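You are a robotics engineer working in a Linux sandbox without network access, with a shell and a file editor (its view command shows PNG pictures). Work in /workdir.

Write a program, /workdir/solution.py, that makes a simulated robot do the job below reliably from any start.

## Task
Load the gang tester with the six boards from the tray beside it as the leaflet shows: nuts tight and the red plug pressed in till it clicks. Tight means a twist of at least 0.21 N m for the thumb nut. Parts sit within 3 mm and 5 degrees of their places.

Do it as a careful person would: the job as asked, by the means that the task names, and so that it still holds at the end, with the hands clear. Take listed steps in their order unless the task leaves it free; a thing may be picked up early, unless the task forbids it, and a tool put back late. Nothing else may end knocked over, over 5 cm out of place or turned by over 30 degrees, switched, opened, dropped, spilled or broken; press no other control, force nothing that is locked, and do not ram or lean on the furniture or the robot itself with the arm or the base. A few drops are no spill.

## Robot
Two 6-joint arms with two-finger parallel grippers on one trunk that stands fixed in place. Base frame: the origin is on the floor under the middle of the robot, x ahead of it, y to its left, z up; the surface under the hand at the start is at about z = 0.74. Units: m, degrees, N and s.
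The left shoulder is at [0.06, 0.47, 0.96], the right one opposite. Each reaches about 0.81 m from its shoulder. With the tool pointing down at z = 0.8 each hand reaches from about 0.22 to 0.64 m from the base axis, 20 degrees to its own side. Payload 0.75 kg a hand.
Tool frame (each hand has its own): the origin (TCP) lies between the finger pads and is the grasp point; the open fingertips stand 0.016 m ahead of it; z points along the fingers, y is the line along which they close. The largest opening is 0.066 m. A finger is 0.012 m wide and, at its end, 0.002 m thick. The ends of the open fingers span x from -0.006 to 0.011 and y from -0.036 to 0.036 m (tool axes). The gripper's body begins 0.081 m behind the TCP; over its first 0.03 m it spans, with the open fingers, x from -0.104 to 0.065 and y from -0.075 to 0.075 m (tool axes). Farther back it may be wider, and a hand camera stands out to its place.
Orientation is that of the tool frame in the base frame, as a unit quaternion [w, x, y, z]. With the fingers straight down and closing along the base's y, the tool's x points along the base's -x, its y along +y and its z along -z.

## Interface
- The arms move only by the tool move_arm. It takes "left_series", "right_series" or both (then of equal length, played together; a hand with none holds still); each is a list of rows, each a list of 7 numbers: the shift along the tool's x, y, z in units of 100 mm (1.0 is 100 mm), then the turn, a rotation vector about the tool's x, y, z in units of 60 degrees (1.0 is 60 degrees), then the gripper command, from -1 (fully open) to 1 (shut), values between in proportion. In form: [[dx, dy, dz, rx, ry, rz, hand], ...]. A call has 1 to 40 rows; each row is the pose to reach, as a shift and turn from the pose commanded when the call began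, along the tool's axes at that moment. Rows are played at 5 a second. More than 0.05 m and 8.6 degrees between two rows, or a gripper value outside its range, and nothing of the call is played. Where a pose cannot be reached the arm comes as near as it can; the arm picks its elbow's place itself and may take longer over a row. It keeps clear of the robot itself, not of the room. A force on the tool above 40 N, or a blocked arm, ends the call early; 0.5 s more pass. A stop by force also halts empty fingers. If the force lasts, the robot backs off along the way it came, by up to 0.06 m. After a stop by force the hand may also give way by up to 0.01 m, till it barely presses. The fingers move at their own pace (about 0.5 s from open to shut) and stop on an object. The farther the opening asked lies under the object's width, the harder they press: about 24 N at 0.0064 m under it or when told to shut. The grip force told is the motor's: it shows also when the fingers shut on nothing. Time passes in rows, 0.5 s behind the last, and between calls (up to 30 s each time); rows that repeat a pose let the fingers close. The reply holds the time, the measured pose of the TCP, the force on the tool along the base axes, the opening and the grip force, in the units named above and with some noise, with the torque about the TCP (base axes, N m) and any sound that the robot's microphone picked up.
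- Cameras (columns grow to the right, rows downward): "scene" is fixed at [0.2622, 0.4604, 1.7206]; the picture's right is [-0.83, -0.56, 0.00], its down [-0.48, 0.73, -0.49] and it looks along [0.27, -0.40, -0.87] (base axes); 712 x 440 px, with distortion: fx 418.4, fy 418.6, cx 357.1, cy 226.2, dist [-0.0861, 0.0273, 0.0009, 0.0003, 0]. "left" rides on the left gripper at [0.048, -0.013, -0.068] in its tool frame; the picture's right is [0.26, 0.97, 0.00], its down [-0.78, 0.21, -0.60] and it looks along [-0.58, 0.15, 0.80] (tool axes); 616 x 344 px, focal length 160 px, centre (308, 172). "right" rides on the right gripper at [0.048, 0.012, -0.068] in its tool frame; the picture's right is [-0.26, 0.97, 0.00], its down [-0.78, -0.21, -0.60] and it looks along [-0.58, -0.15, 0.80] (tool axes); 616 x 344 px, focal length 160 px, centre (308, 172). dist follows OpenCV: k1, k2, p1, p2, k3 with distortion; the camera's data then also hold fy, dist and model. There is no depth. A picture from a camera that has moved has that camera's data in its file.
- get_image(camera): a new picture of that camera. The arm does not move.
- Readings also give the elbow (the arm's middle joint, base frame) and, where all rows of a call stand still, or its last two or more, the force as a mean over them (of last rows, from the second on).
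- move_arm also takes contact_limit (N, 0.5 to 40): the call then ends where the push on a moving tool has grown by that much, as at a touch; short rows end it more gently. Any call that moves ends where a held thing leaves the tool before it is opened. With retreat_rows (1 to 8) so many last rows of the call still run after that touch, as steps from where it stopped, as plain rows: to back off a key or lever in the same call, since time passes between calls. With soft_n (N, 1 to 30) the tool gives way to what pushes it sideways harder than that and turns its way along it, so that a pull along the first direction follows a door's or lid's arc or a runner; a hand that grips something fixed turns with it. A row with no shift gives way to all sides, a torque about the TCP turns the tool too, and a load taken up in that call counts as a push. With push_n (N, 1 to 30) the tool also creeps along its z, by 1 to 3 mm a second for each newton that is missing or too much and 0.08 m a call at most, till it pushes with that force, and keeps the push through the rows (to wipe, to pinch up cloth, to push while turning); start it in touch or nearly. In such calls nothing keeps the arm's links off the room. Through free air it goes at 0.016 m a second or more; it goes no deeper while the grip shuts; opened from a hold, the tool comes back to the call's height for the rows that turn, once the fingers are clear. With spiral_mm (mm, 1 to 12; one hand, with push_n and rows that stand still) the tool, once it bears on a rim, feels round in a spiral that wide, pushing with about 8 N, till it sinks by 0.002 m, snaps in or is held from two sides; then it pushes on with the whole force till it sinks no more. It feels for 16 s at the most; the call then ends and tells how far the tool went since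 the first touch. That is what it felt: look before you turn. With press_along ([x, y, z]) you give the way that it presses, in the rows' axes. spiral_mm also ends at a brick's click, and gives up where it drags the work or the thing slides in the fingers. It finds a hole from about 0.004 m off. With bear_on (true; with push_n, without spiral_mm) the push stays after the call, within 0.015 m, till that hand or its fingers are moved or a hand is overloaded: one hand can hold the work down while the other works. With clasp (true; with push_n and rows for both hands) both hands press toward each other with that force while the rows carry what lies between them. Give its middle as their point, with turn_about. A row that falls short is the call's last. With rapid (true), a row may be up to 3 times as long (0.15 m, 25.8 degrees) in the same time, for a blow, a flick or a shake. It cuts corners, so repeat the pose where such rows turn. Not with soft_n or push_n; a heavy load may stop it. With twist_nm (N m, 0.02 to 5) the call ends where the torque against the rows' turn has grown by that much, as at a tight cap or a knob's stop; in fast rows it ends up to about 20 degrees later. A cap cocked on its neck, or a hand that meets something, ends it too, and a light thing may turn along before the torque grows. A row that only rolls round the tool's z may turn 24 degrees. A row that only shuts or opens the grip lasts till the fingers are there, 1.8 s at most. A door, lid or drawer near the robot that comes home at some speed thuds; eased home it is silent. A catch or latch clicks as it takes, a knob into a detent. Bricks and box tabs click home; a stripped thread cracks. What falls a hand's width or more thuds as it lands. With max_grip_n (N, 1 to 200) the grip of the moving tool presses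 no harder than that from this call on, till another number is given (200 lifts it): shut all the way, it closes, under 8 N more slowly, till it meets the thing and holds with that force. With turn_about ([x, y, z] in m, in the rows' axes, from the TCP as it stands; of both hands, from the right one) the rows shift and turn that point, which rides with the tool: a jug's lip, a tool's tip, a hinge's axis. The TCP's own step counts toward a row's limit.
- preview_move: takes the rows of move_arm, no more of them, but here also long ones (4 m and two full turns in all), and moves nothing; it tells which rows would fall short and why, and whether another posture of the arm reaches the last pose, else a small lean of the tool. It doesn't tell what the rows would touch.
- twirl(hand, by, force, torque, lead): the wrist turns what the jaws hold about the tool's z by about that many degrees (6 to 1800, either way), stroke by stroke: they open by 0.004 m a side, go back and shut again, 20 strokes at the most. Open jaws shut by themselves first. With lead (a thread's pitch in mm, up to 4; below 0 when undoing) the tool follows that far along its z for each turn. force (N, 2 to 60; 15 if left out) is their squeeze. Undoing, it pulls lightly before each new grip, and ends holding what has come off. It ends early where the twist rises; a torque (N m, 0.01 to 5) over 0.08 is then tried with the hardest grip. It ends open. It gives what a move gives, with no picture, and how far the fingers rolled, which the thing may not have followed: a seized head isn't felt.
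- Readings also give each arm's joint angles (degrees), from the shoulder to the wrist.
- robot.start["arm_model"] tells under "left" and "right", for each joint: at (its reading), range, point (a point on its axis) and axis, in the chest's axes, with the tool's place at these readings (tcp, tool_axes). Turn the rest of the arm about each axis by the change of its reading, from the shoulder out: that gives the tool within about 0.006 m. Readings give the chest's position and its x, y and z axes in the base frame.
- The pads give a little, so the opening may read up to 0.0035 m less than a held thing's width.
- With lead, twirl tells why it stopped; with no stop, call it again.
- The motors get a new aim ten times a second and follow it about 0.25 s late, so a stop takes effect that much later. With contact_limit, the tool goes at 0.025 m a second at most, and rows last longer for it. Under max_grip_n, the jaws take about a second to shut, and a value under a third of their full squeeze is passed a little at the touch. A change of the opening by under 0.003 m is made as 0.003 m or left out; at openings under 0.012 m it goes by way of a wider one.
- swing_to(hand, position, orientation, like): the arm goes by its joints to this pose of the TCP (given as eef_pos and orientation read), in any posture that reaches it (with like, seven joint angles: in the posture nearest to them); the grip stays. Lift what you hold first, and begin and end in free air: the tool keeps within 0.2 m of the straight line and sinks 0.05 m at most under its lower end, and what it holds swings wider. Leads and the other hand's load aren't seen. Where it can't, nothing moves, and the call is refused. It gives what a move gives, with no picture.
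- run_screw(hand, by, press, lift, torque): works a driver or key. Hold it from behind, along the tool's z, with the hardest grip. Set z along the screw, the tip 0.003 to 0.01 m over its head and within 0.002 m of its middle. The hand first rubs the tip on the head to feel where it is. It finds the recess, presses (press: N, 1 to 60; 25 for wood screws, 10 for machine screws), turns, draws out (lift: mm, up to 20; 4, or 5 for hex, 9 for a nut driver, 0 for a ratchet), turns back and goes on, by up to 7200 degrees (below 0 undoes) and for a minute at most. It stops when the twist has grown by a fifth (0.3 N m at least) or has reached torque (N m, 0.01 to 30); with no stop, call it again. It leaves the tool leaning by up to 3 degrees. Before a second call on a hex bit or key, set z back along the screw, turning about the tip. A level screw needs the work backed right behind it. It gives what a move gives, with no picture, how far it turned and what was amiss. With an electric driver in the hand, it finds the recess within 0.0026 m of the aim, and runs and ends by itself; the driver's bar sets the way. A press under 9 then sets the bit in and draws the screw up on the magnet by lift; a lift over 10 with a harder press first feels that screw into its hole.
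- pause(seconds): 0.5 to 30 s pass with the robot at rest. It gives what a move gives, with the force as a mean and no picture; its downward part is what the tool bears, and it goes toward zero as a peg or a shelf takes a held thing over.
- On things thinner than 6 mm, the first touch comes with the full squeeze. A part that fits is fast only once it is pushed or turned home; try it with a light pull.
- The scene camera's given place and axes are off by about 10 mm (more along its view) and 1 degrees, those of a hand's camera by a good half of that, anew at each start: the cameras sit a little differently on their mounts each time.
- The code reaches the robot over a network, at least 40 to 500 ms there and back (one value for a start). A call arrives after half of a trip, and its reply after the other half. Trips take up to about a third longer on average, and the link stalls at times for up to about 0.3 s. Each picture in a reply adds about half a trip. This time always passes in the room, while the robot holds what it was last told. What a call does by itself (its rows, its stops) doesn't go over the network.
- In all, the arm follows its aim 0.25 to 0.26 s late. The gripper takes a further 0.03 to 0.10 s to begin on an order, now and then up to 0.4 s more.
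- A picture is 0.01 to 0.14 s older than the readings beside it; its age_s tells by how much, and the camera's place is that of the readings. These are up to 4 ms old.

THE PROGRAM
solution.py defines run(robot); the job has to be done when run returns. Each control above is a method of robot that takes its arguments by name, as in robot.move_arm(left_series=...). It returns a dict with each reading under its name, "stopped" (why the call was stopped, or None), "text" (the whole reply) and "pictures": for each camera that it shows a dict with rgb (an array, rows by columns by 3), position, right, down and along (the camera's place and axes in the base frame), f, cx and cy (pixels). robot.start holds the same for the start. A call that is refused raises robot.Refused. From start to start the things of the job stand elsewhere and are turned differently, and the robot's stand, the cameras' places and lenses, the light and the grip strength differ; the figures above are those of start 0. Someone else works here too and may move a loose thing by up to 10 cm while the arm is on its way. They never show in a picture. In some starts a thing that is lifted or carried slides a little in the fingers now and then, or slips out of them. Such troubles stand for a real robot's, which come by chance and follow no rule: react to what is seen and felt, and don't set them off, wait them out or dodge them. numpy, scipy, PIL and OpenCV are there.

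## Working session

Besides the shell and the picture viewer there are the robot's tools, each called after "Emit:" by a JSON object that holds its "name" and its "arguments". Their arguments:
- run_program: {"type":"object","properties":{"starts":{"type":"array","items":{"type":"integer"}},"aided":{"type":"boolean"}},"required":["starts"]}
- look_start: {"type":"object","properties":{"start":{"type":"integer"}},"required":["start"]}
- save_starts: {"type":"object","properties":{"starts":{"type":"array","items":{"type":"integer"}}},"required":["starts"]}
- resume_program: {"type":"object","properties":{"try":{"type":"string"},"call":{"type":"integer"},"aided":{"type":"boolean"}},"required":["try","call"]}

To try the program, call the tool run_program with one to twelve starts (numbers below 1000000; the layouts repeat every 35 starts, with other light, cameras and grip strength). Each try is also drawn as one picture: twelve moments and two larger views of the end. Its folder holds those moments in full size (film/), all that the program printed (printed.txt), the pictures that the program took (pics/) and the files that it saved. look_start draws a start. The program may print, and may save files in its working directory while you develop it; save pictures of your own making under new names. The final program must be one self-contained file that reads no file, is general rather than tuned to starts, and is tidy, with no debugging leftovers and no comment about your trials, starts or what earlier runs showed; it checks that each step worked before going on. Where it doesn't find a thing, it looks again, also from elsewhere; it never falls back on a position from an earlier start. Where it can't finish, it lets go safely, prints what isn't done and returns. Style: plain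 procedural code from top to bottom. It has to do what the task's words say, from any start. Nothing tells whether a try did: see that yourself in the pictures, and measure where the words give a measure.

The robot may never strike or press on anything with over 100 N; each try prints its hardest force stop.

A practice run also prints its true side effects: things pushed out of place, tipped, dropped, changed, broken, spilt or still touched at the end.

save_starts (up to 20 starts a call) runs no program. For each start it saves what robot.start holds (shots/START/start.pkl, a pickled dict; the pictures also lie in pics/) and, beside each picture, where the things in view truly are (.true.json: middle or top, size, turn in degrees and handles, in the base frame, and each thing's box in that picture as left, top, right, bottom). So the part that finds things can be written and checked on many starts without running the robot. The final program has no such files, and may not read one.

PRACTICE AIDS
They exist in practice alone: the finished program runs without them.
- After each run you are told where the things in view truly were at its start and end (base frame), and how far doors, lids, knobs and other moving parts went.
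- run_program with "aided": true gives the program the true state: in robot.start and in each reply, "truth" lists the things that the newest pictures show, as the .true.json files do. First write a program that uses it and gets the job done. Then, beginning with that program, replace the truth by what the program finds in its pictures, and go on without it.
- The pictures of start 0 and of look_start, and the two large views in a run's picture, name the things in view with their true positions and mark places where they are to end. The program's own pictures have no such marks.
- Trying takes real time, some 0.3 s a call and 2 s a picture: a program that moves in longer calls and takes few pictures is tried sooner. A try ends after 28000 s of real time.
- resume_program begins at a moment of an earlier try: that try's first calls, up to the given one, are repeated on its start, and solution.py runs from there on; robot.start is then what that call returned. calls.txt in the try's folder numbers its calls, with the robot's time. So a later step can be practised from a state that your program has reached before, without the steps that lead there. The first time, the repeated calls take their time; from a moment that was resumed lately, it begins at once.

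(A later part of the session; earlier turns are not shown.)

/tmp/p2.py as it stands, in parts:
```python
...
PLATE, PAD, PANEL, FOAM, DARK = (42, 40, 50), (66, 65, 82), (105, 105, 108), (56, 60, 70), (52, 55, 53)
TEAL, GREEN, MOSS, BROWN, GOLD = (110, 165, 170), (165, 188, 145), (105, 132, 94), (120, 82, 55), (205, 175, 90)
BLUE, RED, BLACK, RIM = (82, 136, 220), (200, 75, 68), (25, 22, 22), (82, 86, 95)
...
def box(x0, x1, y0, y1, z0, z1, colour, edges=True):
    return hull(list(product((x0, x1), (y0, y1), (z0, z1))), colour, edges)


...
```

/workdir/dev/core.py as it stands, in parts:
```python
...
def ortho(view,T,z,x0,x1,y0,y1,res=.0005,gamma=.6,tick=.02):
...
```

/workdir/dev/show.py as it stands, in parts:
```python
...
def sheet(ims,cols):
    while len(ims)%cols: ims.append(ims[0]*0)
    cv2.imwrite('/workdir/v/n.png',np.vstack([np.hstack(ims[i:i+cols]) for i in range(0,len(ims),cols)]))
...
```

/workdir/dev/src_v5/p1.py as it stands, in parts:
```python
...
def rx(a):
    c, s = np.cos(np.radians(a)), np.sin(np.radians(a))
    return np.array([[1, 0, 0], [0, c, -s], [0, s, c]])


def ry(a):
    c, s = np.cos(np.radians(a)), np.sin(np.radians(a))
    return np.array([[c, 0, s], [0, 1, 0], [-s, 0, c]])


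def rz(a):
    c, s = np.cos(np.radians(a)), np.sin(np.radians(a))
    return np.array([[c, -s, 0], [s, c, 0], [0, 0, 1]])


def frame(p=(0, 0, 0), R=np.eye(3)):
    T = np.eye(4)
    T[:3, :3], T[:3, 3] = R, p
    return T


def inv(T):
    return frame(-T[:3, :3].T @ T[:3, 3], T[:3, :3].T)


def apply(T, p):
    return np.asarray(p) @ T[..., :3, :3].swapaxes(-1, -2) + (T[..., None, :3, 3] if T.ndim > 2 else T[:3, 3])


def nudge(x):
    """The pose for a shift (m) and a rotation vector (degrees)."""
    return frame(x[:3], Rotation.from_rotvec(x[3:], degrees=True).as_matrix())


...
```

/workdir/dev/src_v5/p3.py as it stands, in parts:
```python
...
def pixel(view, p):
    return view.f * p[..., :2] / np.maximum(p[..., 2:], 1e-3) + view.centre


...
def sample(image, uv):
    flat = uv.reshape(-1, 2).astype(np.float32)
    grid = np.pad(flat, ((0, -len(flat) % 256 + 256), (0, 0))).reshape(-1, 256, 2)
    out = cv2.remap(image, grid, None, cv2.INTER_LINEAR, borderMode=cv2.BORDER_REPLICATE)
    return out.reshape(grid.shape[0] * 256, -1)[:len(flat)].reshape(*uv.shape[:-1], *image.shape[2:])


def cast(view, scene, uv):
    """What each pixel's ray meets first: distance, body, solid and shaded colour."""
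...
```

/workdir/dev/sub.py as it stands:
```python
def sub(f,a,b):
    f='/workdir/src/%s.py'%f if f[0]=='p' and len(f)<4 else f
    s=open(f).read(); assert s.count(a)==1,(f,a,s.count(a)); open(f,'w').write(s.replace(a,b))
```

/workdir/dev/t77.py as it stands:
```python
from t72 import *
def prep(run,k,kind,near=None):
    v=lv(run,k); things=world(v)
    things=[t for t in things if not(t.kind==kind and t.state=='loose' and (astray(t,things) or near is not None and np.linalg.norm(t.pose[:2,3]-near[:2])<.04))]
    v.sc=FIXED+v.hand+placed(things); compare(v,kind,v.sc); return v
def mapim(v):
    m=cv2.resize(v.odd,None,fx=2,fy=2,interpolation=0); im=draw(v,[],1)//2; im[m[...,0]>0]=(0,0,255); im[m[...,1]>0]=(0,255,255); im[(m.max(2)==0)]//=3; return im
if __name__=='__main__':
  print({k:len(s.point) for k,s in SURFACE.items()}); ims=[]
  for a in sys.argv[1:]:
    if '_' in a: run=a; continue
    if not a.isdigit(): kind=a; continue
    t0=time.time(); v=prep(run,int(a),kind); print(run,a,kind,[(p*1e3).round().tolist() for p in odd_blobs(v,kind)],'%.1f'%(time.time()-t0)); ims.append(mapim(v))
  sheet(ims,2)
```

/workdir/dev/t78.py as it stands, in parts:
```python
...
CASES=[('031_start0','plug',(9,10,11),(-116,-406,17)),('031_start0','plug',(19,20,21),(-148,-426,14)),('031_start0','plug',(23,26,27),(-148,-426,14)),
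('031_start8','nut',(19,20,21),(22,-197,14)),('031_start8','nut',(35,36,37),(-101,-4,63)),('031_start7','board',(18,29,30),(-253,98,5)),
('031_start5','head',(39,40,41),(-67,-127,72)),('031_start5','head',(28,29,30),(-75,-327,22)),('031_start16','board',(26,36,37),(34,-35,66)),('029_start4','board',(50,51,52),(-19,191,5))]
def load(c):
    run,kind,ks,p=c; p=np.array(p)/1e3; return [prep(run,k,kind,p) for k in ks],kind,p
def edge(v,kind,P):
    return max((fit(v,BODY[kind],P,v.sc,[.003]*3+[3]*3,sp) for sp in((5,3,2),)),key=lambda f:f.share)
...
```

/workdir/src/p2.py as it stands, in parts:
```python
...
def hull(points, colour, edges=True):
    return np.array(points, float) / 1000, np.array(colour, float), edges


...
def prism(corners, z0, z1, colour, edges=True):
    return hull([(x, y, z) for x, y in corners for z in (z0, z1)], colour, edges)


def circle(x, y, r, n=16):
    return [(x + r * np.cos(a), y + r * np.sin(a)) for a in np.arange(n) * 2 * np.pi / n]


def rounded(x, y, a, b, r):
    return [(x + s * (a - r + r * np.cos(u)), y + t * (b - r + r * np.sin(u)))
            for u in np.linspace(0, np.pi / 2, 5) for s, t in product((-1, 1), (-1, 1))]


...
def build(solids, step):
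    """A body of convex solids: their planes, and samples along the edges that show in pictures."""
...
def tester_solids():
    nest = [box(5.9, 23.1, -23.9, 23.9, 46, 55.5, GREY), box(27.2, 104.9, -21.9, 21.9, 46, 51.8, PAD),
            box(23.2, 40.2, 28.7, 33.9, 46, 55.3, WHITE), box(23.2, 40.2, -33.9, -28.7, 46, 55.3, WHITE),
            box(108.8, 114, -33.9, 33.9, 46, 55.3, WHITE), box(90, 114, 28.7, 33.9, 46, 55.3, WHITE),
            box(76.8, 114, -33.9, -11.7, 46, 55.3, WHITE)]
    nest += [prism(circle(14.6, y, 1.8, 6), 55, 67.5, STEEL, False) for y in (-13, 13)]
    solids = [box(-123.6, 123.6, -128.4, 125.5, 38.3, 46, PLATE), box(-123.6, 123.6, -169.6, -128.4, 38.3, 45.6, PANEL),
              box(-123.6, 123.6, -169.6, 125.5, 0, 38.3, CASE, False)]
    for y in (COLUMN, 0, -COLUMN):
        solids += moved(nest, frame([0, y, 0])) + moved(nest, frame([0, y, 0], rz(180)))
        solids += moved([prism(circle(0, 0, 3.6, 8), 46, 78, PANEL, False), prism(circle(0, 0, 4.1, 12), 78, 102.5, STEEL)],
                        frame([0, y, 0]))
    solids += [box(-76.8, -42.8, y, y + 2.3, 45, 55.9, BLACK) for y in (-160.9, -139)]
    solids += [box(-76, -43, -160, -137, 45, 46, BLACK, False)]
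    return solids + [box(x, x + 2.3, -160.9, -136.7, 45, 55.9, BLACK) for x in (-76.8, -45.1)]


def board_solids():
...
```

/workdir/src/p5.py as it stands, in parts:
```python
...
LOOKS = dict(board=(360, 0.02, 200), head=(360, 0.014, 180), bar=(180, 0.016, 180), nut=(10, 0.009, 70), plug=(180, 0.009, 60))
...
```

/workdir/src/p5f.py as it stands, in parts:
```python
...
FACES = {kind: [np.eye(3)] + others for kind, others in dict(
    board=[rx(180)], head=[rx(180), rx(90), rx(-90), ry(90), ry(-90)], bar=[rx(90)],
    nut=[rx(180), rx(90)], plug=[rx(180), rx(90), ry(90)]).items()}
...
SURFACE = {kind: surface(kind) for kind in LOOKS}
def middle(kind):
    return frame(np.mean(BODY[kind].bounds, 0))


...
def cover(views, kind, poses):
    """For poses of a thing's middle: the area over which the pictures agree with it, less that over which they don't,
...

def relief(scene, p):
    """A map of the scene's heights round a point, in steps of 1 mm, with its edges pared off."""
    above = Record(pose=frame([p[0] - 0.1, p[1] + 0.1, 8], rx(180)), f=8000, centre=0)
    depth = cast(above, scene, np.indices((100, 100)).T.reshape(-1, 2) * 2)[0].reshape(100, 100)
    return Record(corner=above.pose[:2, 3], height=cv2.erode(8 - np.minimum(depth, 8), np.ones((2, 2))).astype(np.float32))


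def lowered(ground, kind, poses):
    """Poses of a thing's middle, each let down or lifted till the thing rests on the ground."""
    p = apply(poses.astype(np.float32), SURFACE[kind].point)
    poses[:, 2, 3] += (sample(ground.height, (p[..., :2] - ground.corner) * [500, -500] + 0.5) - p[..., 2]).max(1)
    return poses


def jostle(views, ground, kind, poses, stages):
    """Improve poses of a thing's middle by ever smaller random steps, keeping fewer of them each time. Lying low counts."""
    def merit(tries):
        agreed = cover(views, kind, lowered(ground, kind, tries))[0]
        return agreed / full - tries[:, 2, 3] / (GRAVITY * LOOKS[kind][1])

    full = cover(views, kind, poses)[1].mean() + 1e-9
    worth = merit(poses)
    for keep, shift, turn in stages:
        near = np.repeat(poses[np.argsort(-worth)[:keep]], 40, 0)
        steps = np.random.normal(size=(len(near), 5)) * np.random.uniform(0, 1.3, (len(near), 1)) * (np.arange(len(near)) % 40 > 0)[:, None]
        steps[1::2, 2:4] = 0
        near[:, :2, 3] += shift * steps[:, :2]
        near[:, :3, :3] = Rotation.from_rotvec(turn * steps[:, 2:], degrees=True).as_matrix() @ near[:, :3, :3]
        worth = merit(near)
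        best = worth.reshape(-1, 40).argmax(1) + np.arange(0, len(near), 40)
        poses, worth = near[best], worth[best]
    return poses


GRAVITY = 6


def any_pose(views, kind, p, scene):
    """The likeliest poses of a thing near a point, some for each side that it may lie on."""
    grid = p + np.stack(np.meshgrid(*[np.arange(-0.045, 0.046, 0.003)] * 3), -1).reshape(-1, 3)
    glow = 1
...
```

View /workdir/v/n.png

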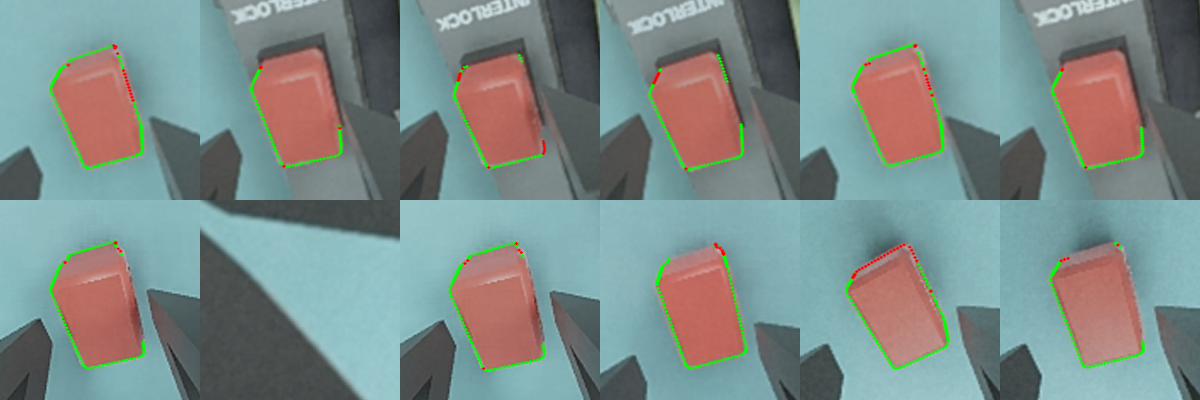

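```bash
cd /workdir/dev; python - <<'E'
from sub import sub
sub('p2','''    plug=build([hull([(x * (15.2 - e), y * (10.6 - e), z) for x, y in product((-1, 1), (-1, 1))
                      for z, e in ((12.7, 0), (32, 0), (34.1, 1.8))], RED), box(-13.8, 13.8, -9, 9, 0, 12.7, RED)], 0.0012),''',
'''    plug=build([hull([(x, y, 23.4 + s * z) for z, r in ((8.7, 2), (9.7, 1.73), (10.43, 1), (10.7, 0)) for s in (-1, 1)
                      for x, y in rounded(0, 0, 13.5 + r, 8.4 + r, r)], RED), box(-13.6, 13.6, -9, 9, 0, 13.5, RED)], 0.001),''')
sub('p5',"plug=(r > 1.7 * g) & (r > 1.6 * b))[kind]","plug=(r > 1.25 * g) & (r - g > 3.5 * (g - b)))[kind]")
sub('p5f','''    return Record(corner=above.pose[:2, 3], height=cv2.erode(8 - np.minimum(depth, 8), np.ones((2, 2))).astype(np.float32))''',
'''    height = np.maximum(8 - depth, 0).astype(np.float32)
    return Record(corner=above.pose[:2, 3], height=np.dstack([cv2.erode(height, np.ones((2, 2))), cv2.dilate(height, np.ones((4, 4)))]))''')
sub('p5f','with its edges pared off.','once with their edges pared off and once widened.')
sub('p5f','''def lowered(ground, kind, poses):
    """Poses of a thing's middle, each let down or lifted till the thing rests on the ground."""
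    p = apply(poses.astype(np.float32), SURFACE[kind].point)
    poses[:, 2, 3] += (sample(ground.height, (p[..., :2] - ground.corner) * [500, -500] + 0.5) - p[..., 2]).max(1)
    return poses
''','''def lower(ground, kind, poses):
    """Let poses of a thing's middle down till it rests on the ground. Gives how far each is from having support all round."""
    p = apply(poses.astype(np.float32), SURFACE[kind].point)
    sunk = sample(ground.height, (p[..., :2] - ground.corner) * [500, -500] + 0.5) - p[..., 2:]
    lift = sunk[..., 0].max(1)
    poses[:, 2, 3] += lift
    reach = (p[..., :2] - poses[:, None, :2, 3]) @ np.transpose(circle(0, 0, 1, 6)) - 6 * np.maximum(lift[:, None] - sunk[..., 1], 0)[..., None]
    return np.maximum(-reach.max(1).min(1), 0)
''')
sub('p5f','''        agreed = cover(views, kind, lowered(ground, kind, tries))[0]
        return agreed / full - tries[:, 2, 3] / (GRAVITY * LOOKS[kind][1])
''','''        wobble = lower(ground, kind, tries)
        return cover(views, kind, tries)[0] / full - (wobble / WOB + tries[:, 2, 3] / GRAVITY) / LOOKS[kind][1]
''')
sub('p5f','GRAVITY = 6\n','GRAVITY, WOB = 12, 2\n')
E
python t78.py 0 1 2 3 5 6 7 8 9
```

```text
0 ('031_start0', 'plug', (9, 10, 11)) 13.7s dist [130, 207, 128]
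  cover 1.00 of 0.90 tilt 175 0.73/158 0.82/109 0.74/160 [-114. -406.   35.]
  cover 1.00 of 0.91 tilt 177 0.73/157 0.78/127 0.74/160 [-115. -407.   35.]
  cover 0.99 of 0.92 tilt 178 0.74/158 0.79/126 0.74/161 [-115. -407.   34.]
  cover 1.00 of 0.92 tilt 177 0.74/158 0.68/120 0.73/160 [-115. -407.   35.]
  cover 0.80 of 0.85 tilt   1 0.85/124 0.95/86 0.92/117 [-115. -409.    0.]
1 ('031_start0', 'plug', (19, 20, 21)) 10.2s dist [128, 219, 131]
  cover 1.00 of 0.95 tilt 167 0.53/207 0.65/158 0.44/177 [-138. -411.   35.]
  cover 0.99 of 0.96 tilt 170 0.53/206 0.64/157 0.44/182 [-138. -410.   35.]
  cover 0.99 of 0.88 tilt 160 0.44/180 0.60/162 0.46/162 [-136. -413.   35.]
  cover 0.80 of 0.87 tilt  14 0.65/165 0.77/163 0.61/137 [-146. -407.    2.]
  cover 0.94 of 0.93 tilt  90 0.42/189 0.65/113 0.52/111 [-153. -401.   11.]
2 ('031_start0', 'plug', (23, 26, 27)) 8.0s dist [131, 222, 129]
  cover 1.00 of 0.93 tilt 148 0.62/160 0.59/134 0.66/154 [-147. -405.   34.]
  cover 0.96 of 0.92 tilt  91 0.58/105 0.70/84 0.66/146 [-154. -402.   11.]
  cover 0.96 of 0.92 tilt  90 0.61/154 0.71/85 0.56/178 [-154. -402.   11.]
  cover 0.95 of 0.88 tilt  85 0.51/174 0.80/163 0.56/174 [-128. -398.   16.]
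  cover 0.96 of 0.92 tilt  91 0.58/118 0.70/84 0.47/181 [-154. -402.   11.]
3 ('031_start8', 'nut', (19, 20, 21)) 3.4s dist [129, 203, 115]
  cover 0.99 of 0.82 tilt  91 0.58/115 0.82/79 0.59/95 TRUE off [ 2.  1. -0.] t90
  cover 1.00 of 0.84 tilt  92 0.53/116 0.84/79 0.56/82 TRUE off [1. 1. 0.] t90
  cover 1.00 of 0.85 tilt  92 0.52/114 0.78/92 0.59/78 TRUE off [1. 1. 0.] t90
  cover 1.00 of 0.82 tilt  90 0.50/118 0.78/89 0.53/92 TRUE off [ 1.  1. -0.] t90
  cover 0.69 of 0.41 tilt 179 0.36/103 0.29/115 0.35/105 TRUE off [ 1. -0. -6.] t90
5 ('031_start7', 'board', (18, 29, 30)) 2.2s dist [280, 143, 233]
  cover 1.00 of 0.66 tilt 178 0.94/295 0.59/310 0.67/310 TRUE off [ 0.  2. -0.] t174
  cover 1.00 of 0.66 tilt 178 0.93/295 0.59/310 0.67/310 TRUE off [ 0.  2. -0.] t174
  cover 1.00 of 0.66 tilt 180 0.93/295 0.59/310 0.67/310 TRUE off [-0.  2. -0.] t174
  cover 0.99 of 0.65 tilt 180 0.94/295 0.59/310 0.68/310 TRUE off [ 0.  2. -0.] t174
  cover -0.78 of -0.64 tilt   0 0.15/587 0.03/412 0.04/491 TRUE off [ 22. -14.  -0.] t174
6 ('031_start5', 'head', (39, 40, 41)) 13.9s dist [290, 131, 165]
  cover 0.97 of 0.86 tilt  90 0.75/166 0.55/195 0.63/140 TRUE off [ 1.  1. -5.] t98
  cover 1.00 of 0.89 tilt  92 0.74/192 0.54/175 0.56/196 TRUE off [ 1.  1. -3.] t98
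  cover 1.00 of 0.90 tilt  92 0.73/195 0.51/185 0.51/158 TRUE off [ 1.  1. -3.] t98
  cover 0.98 of 0.87 tilt  90 0.74/156 0.55/187 0.52/214 TRUE off [ 1.  1. -4.] t98
  cover 0.94 of 0.80 tilt  90 0.68/143 0.45/158 0.59/141 TRUE off [0. 1. 2.] t98
7 ('031_start5', 'head', (28, 29, 30)) 5.3s dist [314, 264, 102]
  cover 1.00 of 0.69 tilt  87 0.84/202 0.83/199 0.90/541 TRUE off [-0.  2.  2.] t90
  cover 0.97 of 0.68 tilt  89 0.84/200 0.84/199 0.91/541 TRUE off [-2.  2.  1.] t90
  cover 0.97 of 0.68 tilt  87 0.84/202 0.80/201 0.90/542 TRUE off [-2.  2.  1.] t90
  cover 0.97 of 0.68 tilt  86 0.85/200 0.30/300 0.91/541 TRUE off [-2.  1.  1.] t90
  cover 0.89 of 0.62 tilt  87 0.82/222 0.54/201 0.43/544 TRUE off [-1.  2.  1.] t90
8 ('031_start16', 'board', (26, 36, 37)) 3.0s dist [241, 126, 110]
  cover 1.00 of 0.28 tilt  37 0.22/380 0.24/381 0.33/360 TRUE off [-9. -8.  6.] t15
  cover 0.88 of 0.29 tilt  90 0.29/463 0.18/440 0.23/221 TRUE off [ -0. -10.   9.] t15
  cover 0.59 of 0.13 tilt   3 0.15/455 0.22/392 0.22/411 TRUE off [-23.   2.  -5.] t15
  cover 0.42 of 0.10 tilt   2 0.17/363 0.19/381 0.18/436 TRUE off [-18.  -2.  -7.] t15
  cover 0.37 of 0.09 tilt   0 0.17/395 0.21/379 0.18/402 TRUE off [-18.  -1.  -7.] t15
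9 ('029_start4', 'board', (50, 51, 52)) 2.7s dist [239, 343, 354]
  cover 0.99 of 0.42 tilt 180 0.75/283 0.94/370 0.86/340 TRUE off [ 0. -0. -0.] t174
  cover 0.99 of 0.42 tilt 180 0.75/283 0.94/369 0.86/339 TRUE off [ 0. -0. -0.] t174
  cover 0.99 of 0.42 tilt 177 0.76/286 0.94/367 0.83/337 TRUE off [-2. -0.  2.] t174
  cover 1.00 of 0.43 tilt 177 0.74/282 0.94/368 0.82/338 TRUE off [-0. -1.  1.] t174
  cover -1.35 of -0.61 tilt   7 0.23/522 0.11/588 0.15/640 TRUE off [ 4. -3.  3.] t174
```

View /workdir/v/n.png

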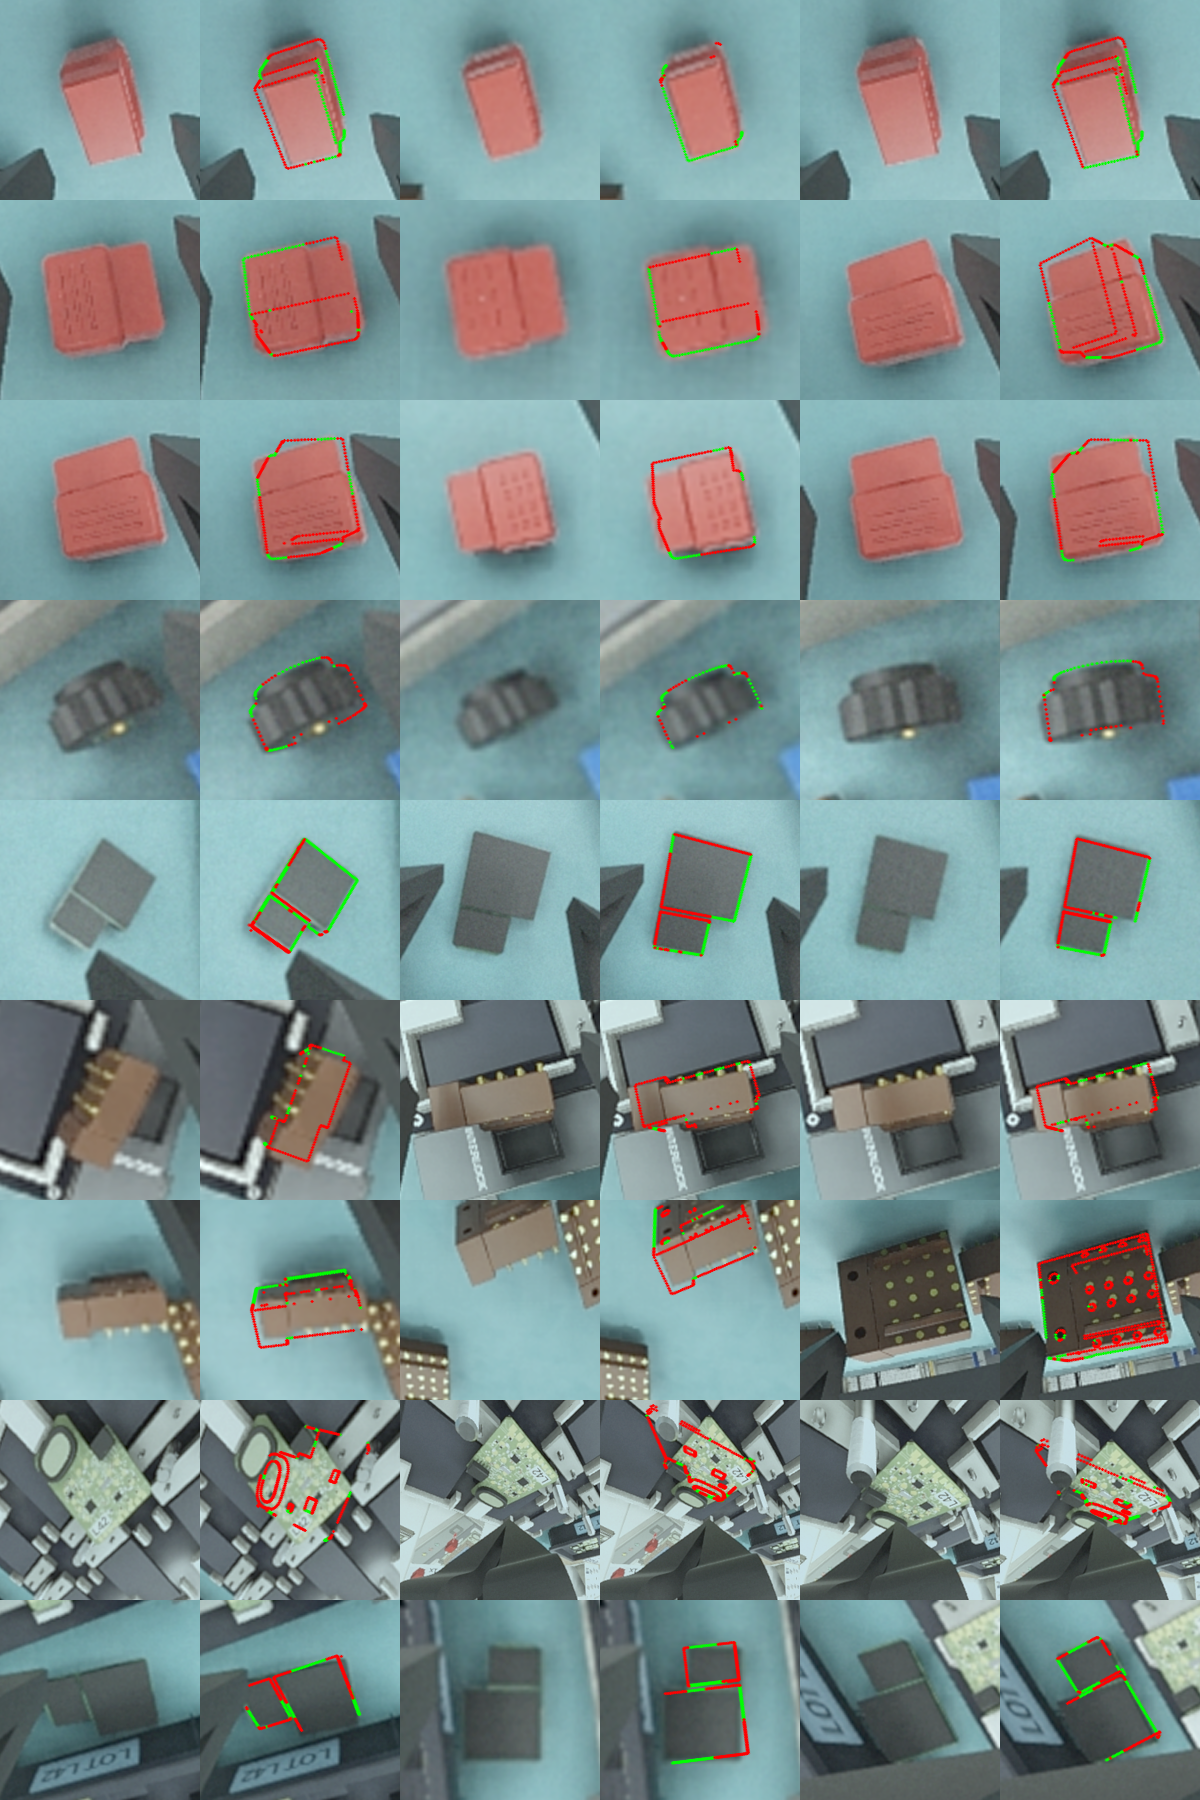

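```bash
cd /workdir/dev; cat > t82.py <<'E'
from t78 import *
views,kind,p=load(CASES[8]); P=nudge(np.array([.034,-.036,.065,5,14,1.])); P=edge(views[1],kind,P).pose
sc=[b for b in views[0].sc if not any(b is h for h in views[0].hand)]
M=(P@middle(kind))[None]; print([cover([v],kind,M) for v in views],[edge(v,kind,P).share for v in views]); g=relief(sc,p); z=M[0,2,3]; print(lower(g,kind,M),M[0,2,3]-z)
ims=[mapim(v) for v in views]+[cv2.resize(np.dstack([g.height[...,0]*2400]*3).astype(np.uint8),(616,344),interpolation=0)]
sheet(ims,2)
E
python t82.py
```

```text
[(array([0.03], dtype=float32), array([0.07], dtype=float32)), (array([0.11], dtype=float32), array([0.22], dtype=float32)), (array([0.14], dtype=float32), array([0.25], dtype=float32))] [np.float64(0.9474789915966386), np.float64(0.8349705304518664), np.float64(0.8086560364464692)]
[0.] -0.004535648971796036
```

View /workdir/v/n.png

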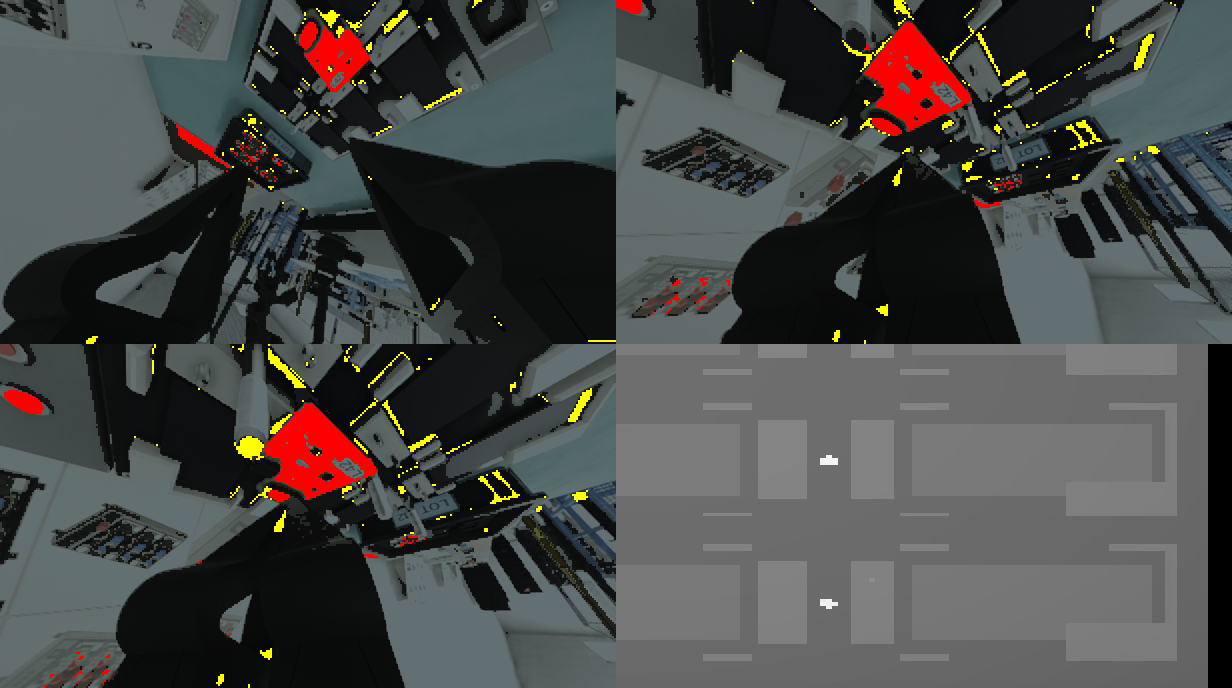

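```bash
cd /workdir/dev; cat > t83.py <<'E'
from t78 import *
ims=[]
for run,k in(('031_start5',40),('031_start16',37),('031_start8',19),('031_start8',21)):
    v=lv(run,k); ims.append(ortho(v,np.eye(4),.046 if run!='031_start8' else .002,-.13,.14,-.2,-.11,.0004,.8))
cv2.imwrite('/workdir/v/n.png',np.hstack(ims))
E
python t83.py
```

```text
(no output)
```

View /workdir/v/n.png

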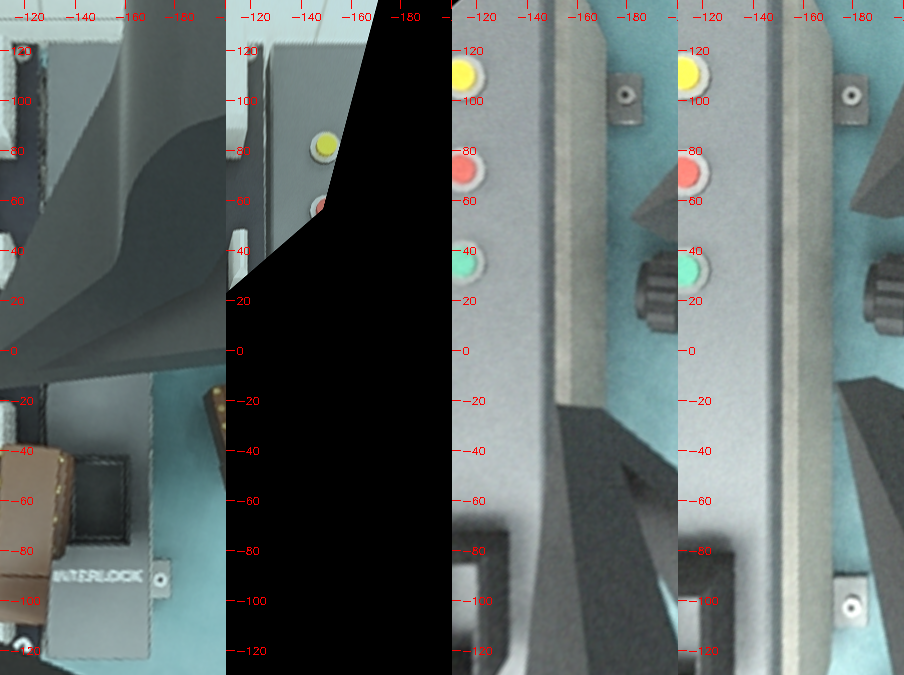

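```bash
cd /workdir/dev; python - <<'E'
from sub import sub
sub('p2','''    solids += [box(-76, -43, -160, -137, 45, 46, BLACK, False)]
''','''    solids += [box(-76, -43, -160, -137, 45, 46, BLACK, False)]
    solids += [box(x - 11, x + 11, -186, 142, 0, 2, DARK, False) for x in (-100, 100)]
    solids += [prism(circle(x, -149.5, 6, 8), 45, 48, lamp, False) for x, lamp in ((56, RED), (82, GREEN))]
''')
s=open('/workdir/src/p5f.py').read()
i=s.index('def relief')
s=s[:i]+'''def relief(scene, p):
    """A map of the scene's heights round a point, in steps of 2 mm, once with their edges pared off and once widened."""
    above = Record(pose=frame([p[0] - 0.1, p[1] + 0.1, 8], rx(180)), f=4000, centre=0)
    height = np.maximum(8 - cast(above, scene, np.indices((100, 100)).T.reshape(-1, 2))[0], 0).reshape(100, 100).astype(np.float32)
    return Record(corner=above.pose[:2, 3], height=np.dstack([cv2.erode(height, np.ones((3, 3))), cv2.dilate(height, np.ones((3, 3)))]))


def lower(ground, kind, poses):
    """Bring poses of a thing's middle to a height at which it rests on the ground. Gives how far each is from having support all round."""
    p = apply(poses.astype(np.float32), SURFACE[kind].point)
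    sunk = sample(ground.height, (p[..., :2] - ground.corner) * [500, -500]) - p[..., 2:]
    lift = np.clip(0, *sunk.max(1).T)
    poses[:, 2, 3] += lift
    reach = (p[..., :2] - poses[:, None, :2, 3]) @ np.transpose(circle(0, 0, 1, 6)) - 6 * np.maximum(lift[:, None] - sunk[..., 1], 0)[..., None]
    return np.maximum(-reach.max(1).min(1), 0)


def jostle(views, ground, kind, poses):
    """Improve poses of a thing's middle by ever smaller random steps, keeping fewer of them each time. Lying firmly counts."""
    size, full = LOOKS[kind][1], cover(views, kind, poses)[1].mean() + 1e-9
    for keep, step in zip((14, 14, 12, 10, 8, 6, 5, 4, 3), (1, 0.8, 0.6, 0.5, 0.4, 0.3, 0.2, 0.1, 0)):
        merit = -lower(ground, kind, poses) / (2 * size)
        merit += cover(views, kind, poses)[0] / full
        tries = 1 if step == 1 else 40
        best = merit.reshape(-1, tries).argmax(1) + np.arange(0, len(poses), tries)
        poses = np.repeat(poses[best[np.argsort(-merit[best])[:keep]]], 40, 0)
        steps = np.random.normal(size=(len(poses), 6)) * step * np.resize(np.linspace(0, 1.3, 40), len(poses))[:, None]
        steps[1::2, 2:5] = 0
        poses[:, :3, 3] += 0.5 * size * steps[:, :3]
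        poses[:, :3, :3] = Rotation.from_rotvec(13 * steps[:, 3:], degrees=True).as_matrix() @ poses[:, :3, :3]
    return poses[::40]


def any_pose(views, kind, p, scene):
    """The likeliest poses of a thing near a point, some for each side that it may lie on."""
    grid = p + np.stack(np.meshgrid(*[np.arange(-0.045, 0.046, 0.003)] * 3), -1).reshape(-1, 3)
    glow, size = np.exp(-((grid - p) ** 2).sum(1) / 0.06 ** 2), LOOKS[kind][1]
    for view in views:
        soft = cv2.GaussianBlur(np.maximum(view.odd.max(2), 0), (0, 0), size * view.f / 2 / np.linalg.norm(p - view.pose[:3, 3]))
        glow *= 0.1 + sample(soft, pixel(view, apply(inv(view.pose), grid)) / 2)
    centre, poses = grid[glow.argmax()], []
    ground = relief(scene, centre)
    for face in FACES[kind]:
        leans = np.random.normal(0, 20, (1080, 2)) * (np.arange(1080) % 2)[:, None]
        tries = [frame(np.random.normal(centre, size / 4), rx(a) @ ry(b) @ rz(k / 3) @ face) for k, (a, b) in enumerate(leans)]
        poses += list(jostle(views, ground, kind, np.array(tries)))
    return [T @ inv(middle(kind)) for T in poses]
'''
open('/workdir/src/p5f.py','w').write(s)
s=open('t78.py').read()
s=s.replace("[:5]","[:3]")
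open('t78.py','w').write(s)
E
python t78.py 0 1 2 3 6 8 8 8
```

```text
0 ('031_start0', 'plug', (9, 10, 11)) 21.5s dist [130, 207, 128]
  cover 1.00 of 0.93 tilt 176 0.74/157 0.88/75 0.74/160 [-114. -407.   35.]
  cover 1.00 of 0.92 tilt 176 0.73/158 0.77/129 0.74/159 [-115. -407.   35.]
  cover 1.00 of 0.91 tilt 176 0.74/158 0.75/95 0.74/160 [-114. -407.   35.]
1 ('031_start0', 'plug', (19, 20, 21)) 20.9s dist [128, 219, 131]
  cover 0.93 of 0.95 tilt  92 0.87/177 0.96/128 0.89/143 [-148. -426.   12.]
  cover 0.93 of 0.95 tilt  92 0.90/164 1.00/118 0.59/138 [-148. -426.   12.]
  cover 0.93 of 0.90 tilt  87 0.80/163 0.99/161 0.64/127 [-147. -424.   17.]
2 ('031_start0', 'plug', (23, 26, 27)) 20.7s dist [131, 222, 129]
  cover 0.96 of 0.85 tilt  86 0.55/152 0.70/164 0.56/176 [-133. -395.   17.]
  cover 0.93 of 0.91 tilt  91 0.58/117 0.72/83 0.55/148 [-154. -402.   12.]
  cover 1.00 of 0.91 tilt 157 0.46/165 0.58/151 0.53/218 [-135. -412.   35.]
3 ('031_start8', 'nut', (19, 20, 21)) 7.4s dist [129, 203, 115]
  cover 1.00 of 0.83 tilt  91 0.53/118 0.81/88 0.57/94 TRUE off [ 1.  1. -0.] t90
  cover 1.00 of 0.84 tilt  91 0.52/116 0.82/79 0.57/87 TRUE off [1. 1. 0.] t90
  cover 1.00 of 0.85 tilt  92 0.54/114 0.75/91 0.56/80 TRUE off [1. 1. 0.] t90
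6 ('031_start5', 'head', (39, 40, 41)) 19.0s dist [290, 131, 165]
  cover 1.00 of 0.87 tilt  92 0.73/220 0.66/174 0.59/138 TRUE off [0. 0. 1.] t98
  cover 0.99 of 0.89 tilt  92 0.73/197 0.55/177 0.61/149 TRUE off [ 1.  1. -1.] t98
  cover 0.99 of 0.87 tilt  92 0.74/212 0.56/175 0.59/140 TRUE off [-0.  1.  0.] t98
8 ('031_start16', 'board', (26, 36, 37)) 2.9s dist [241, 126, 110]
  cover 0.95 of 0.30 tilt  29 0.61/432 0.31/461 0.35/402 TRUE off [-4. -6.  4.] t15
  cover 1.00 of 0.30 tilt  28 0.28/390 0.23/449 0.30/407 TRUE off [-5. -4.  3.] t15
  cover 0.89 of 0.25 tilt  21 0.22/442 0.15/461 0.19/419 TRUE off [  2. -12.   0.] t15
8 ('031_start16', 'board', (26, 36, 37)) 2.9s dist [241, 126, 110]
  cover 1.00 of 0.57 tilt  16 0.95/478 0.84/507 0.82/438 TRUE off [ 2.  1. -3.] t15
  cover 0.94 of 0.55 tilt  18 0.96/494 0.84/509 0.81/438 TRUE off [ 1.  1. -2.] t15
  cover 0.88 of 0.53 tilt  11 0.95/482 0.83/506 0.82/438 TRUE off [ 3.  2. -5.] t15
8 ('031_start16', 'board', (26, 36, 37)) 3.2s dist [241, 126, 110]
  cover 1.00 of 0.55 tilt  15 0.95/476 0.84/507 0.81/438 TRUE off [ 1. -0. -2.] t15
  cover 0.92 of 0.51 tilt  17 0.96/480 0.84/506 0.82/437 TRUE off [ 2.  1. -4.] t15
  cover 0.92 of 0.53 tilt  11 0.95/481 0.84/506 0.82/436 TRUE off [ 3.  2. -6.] t15
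```

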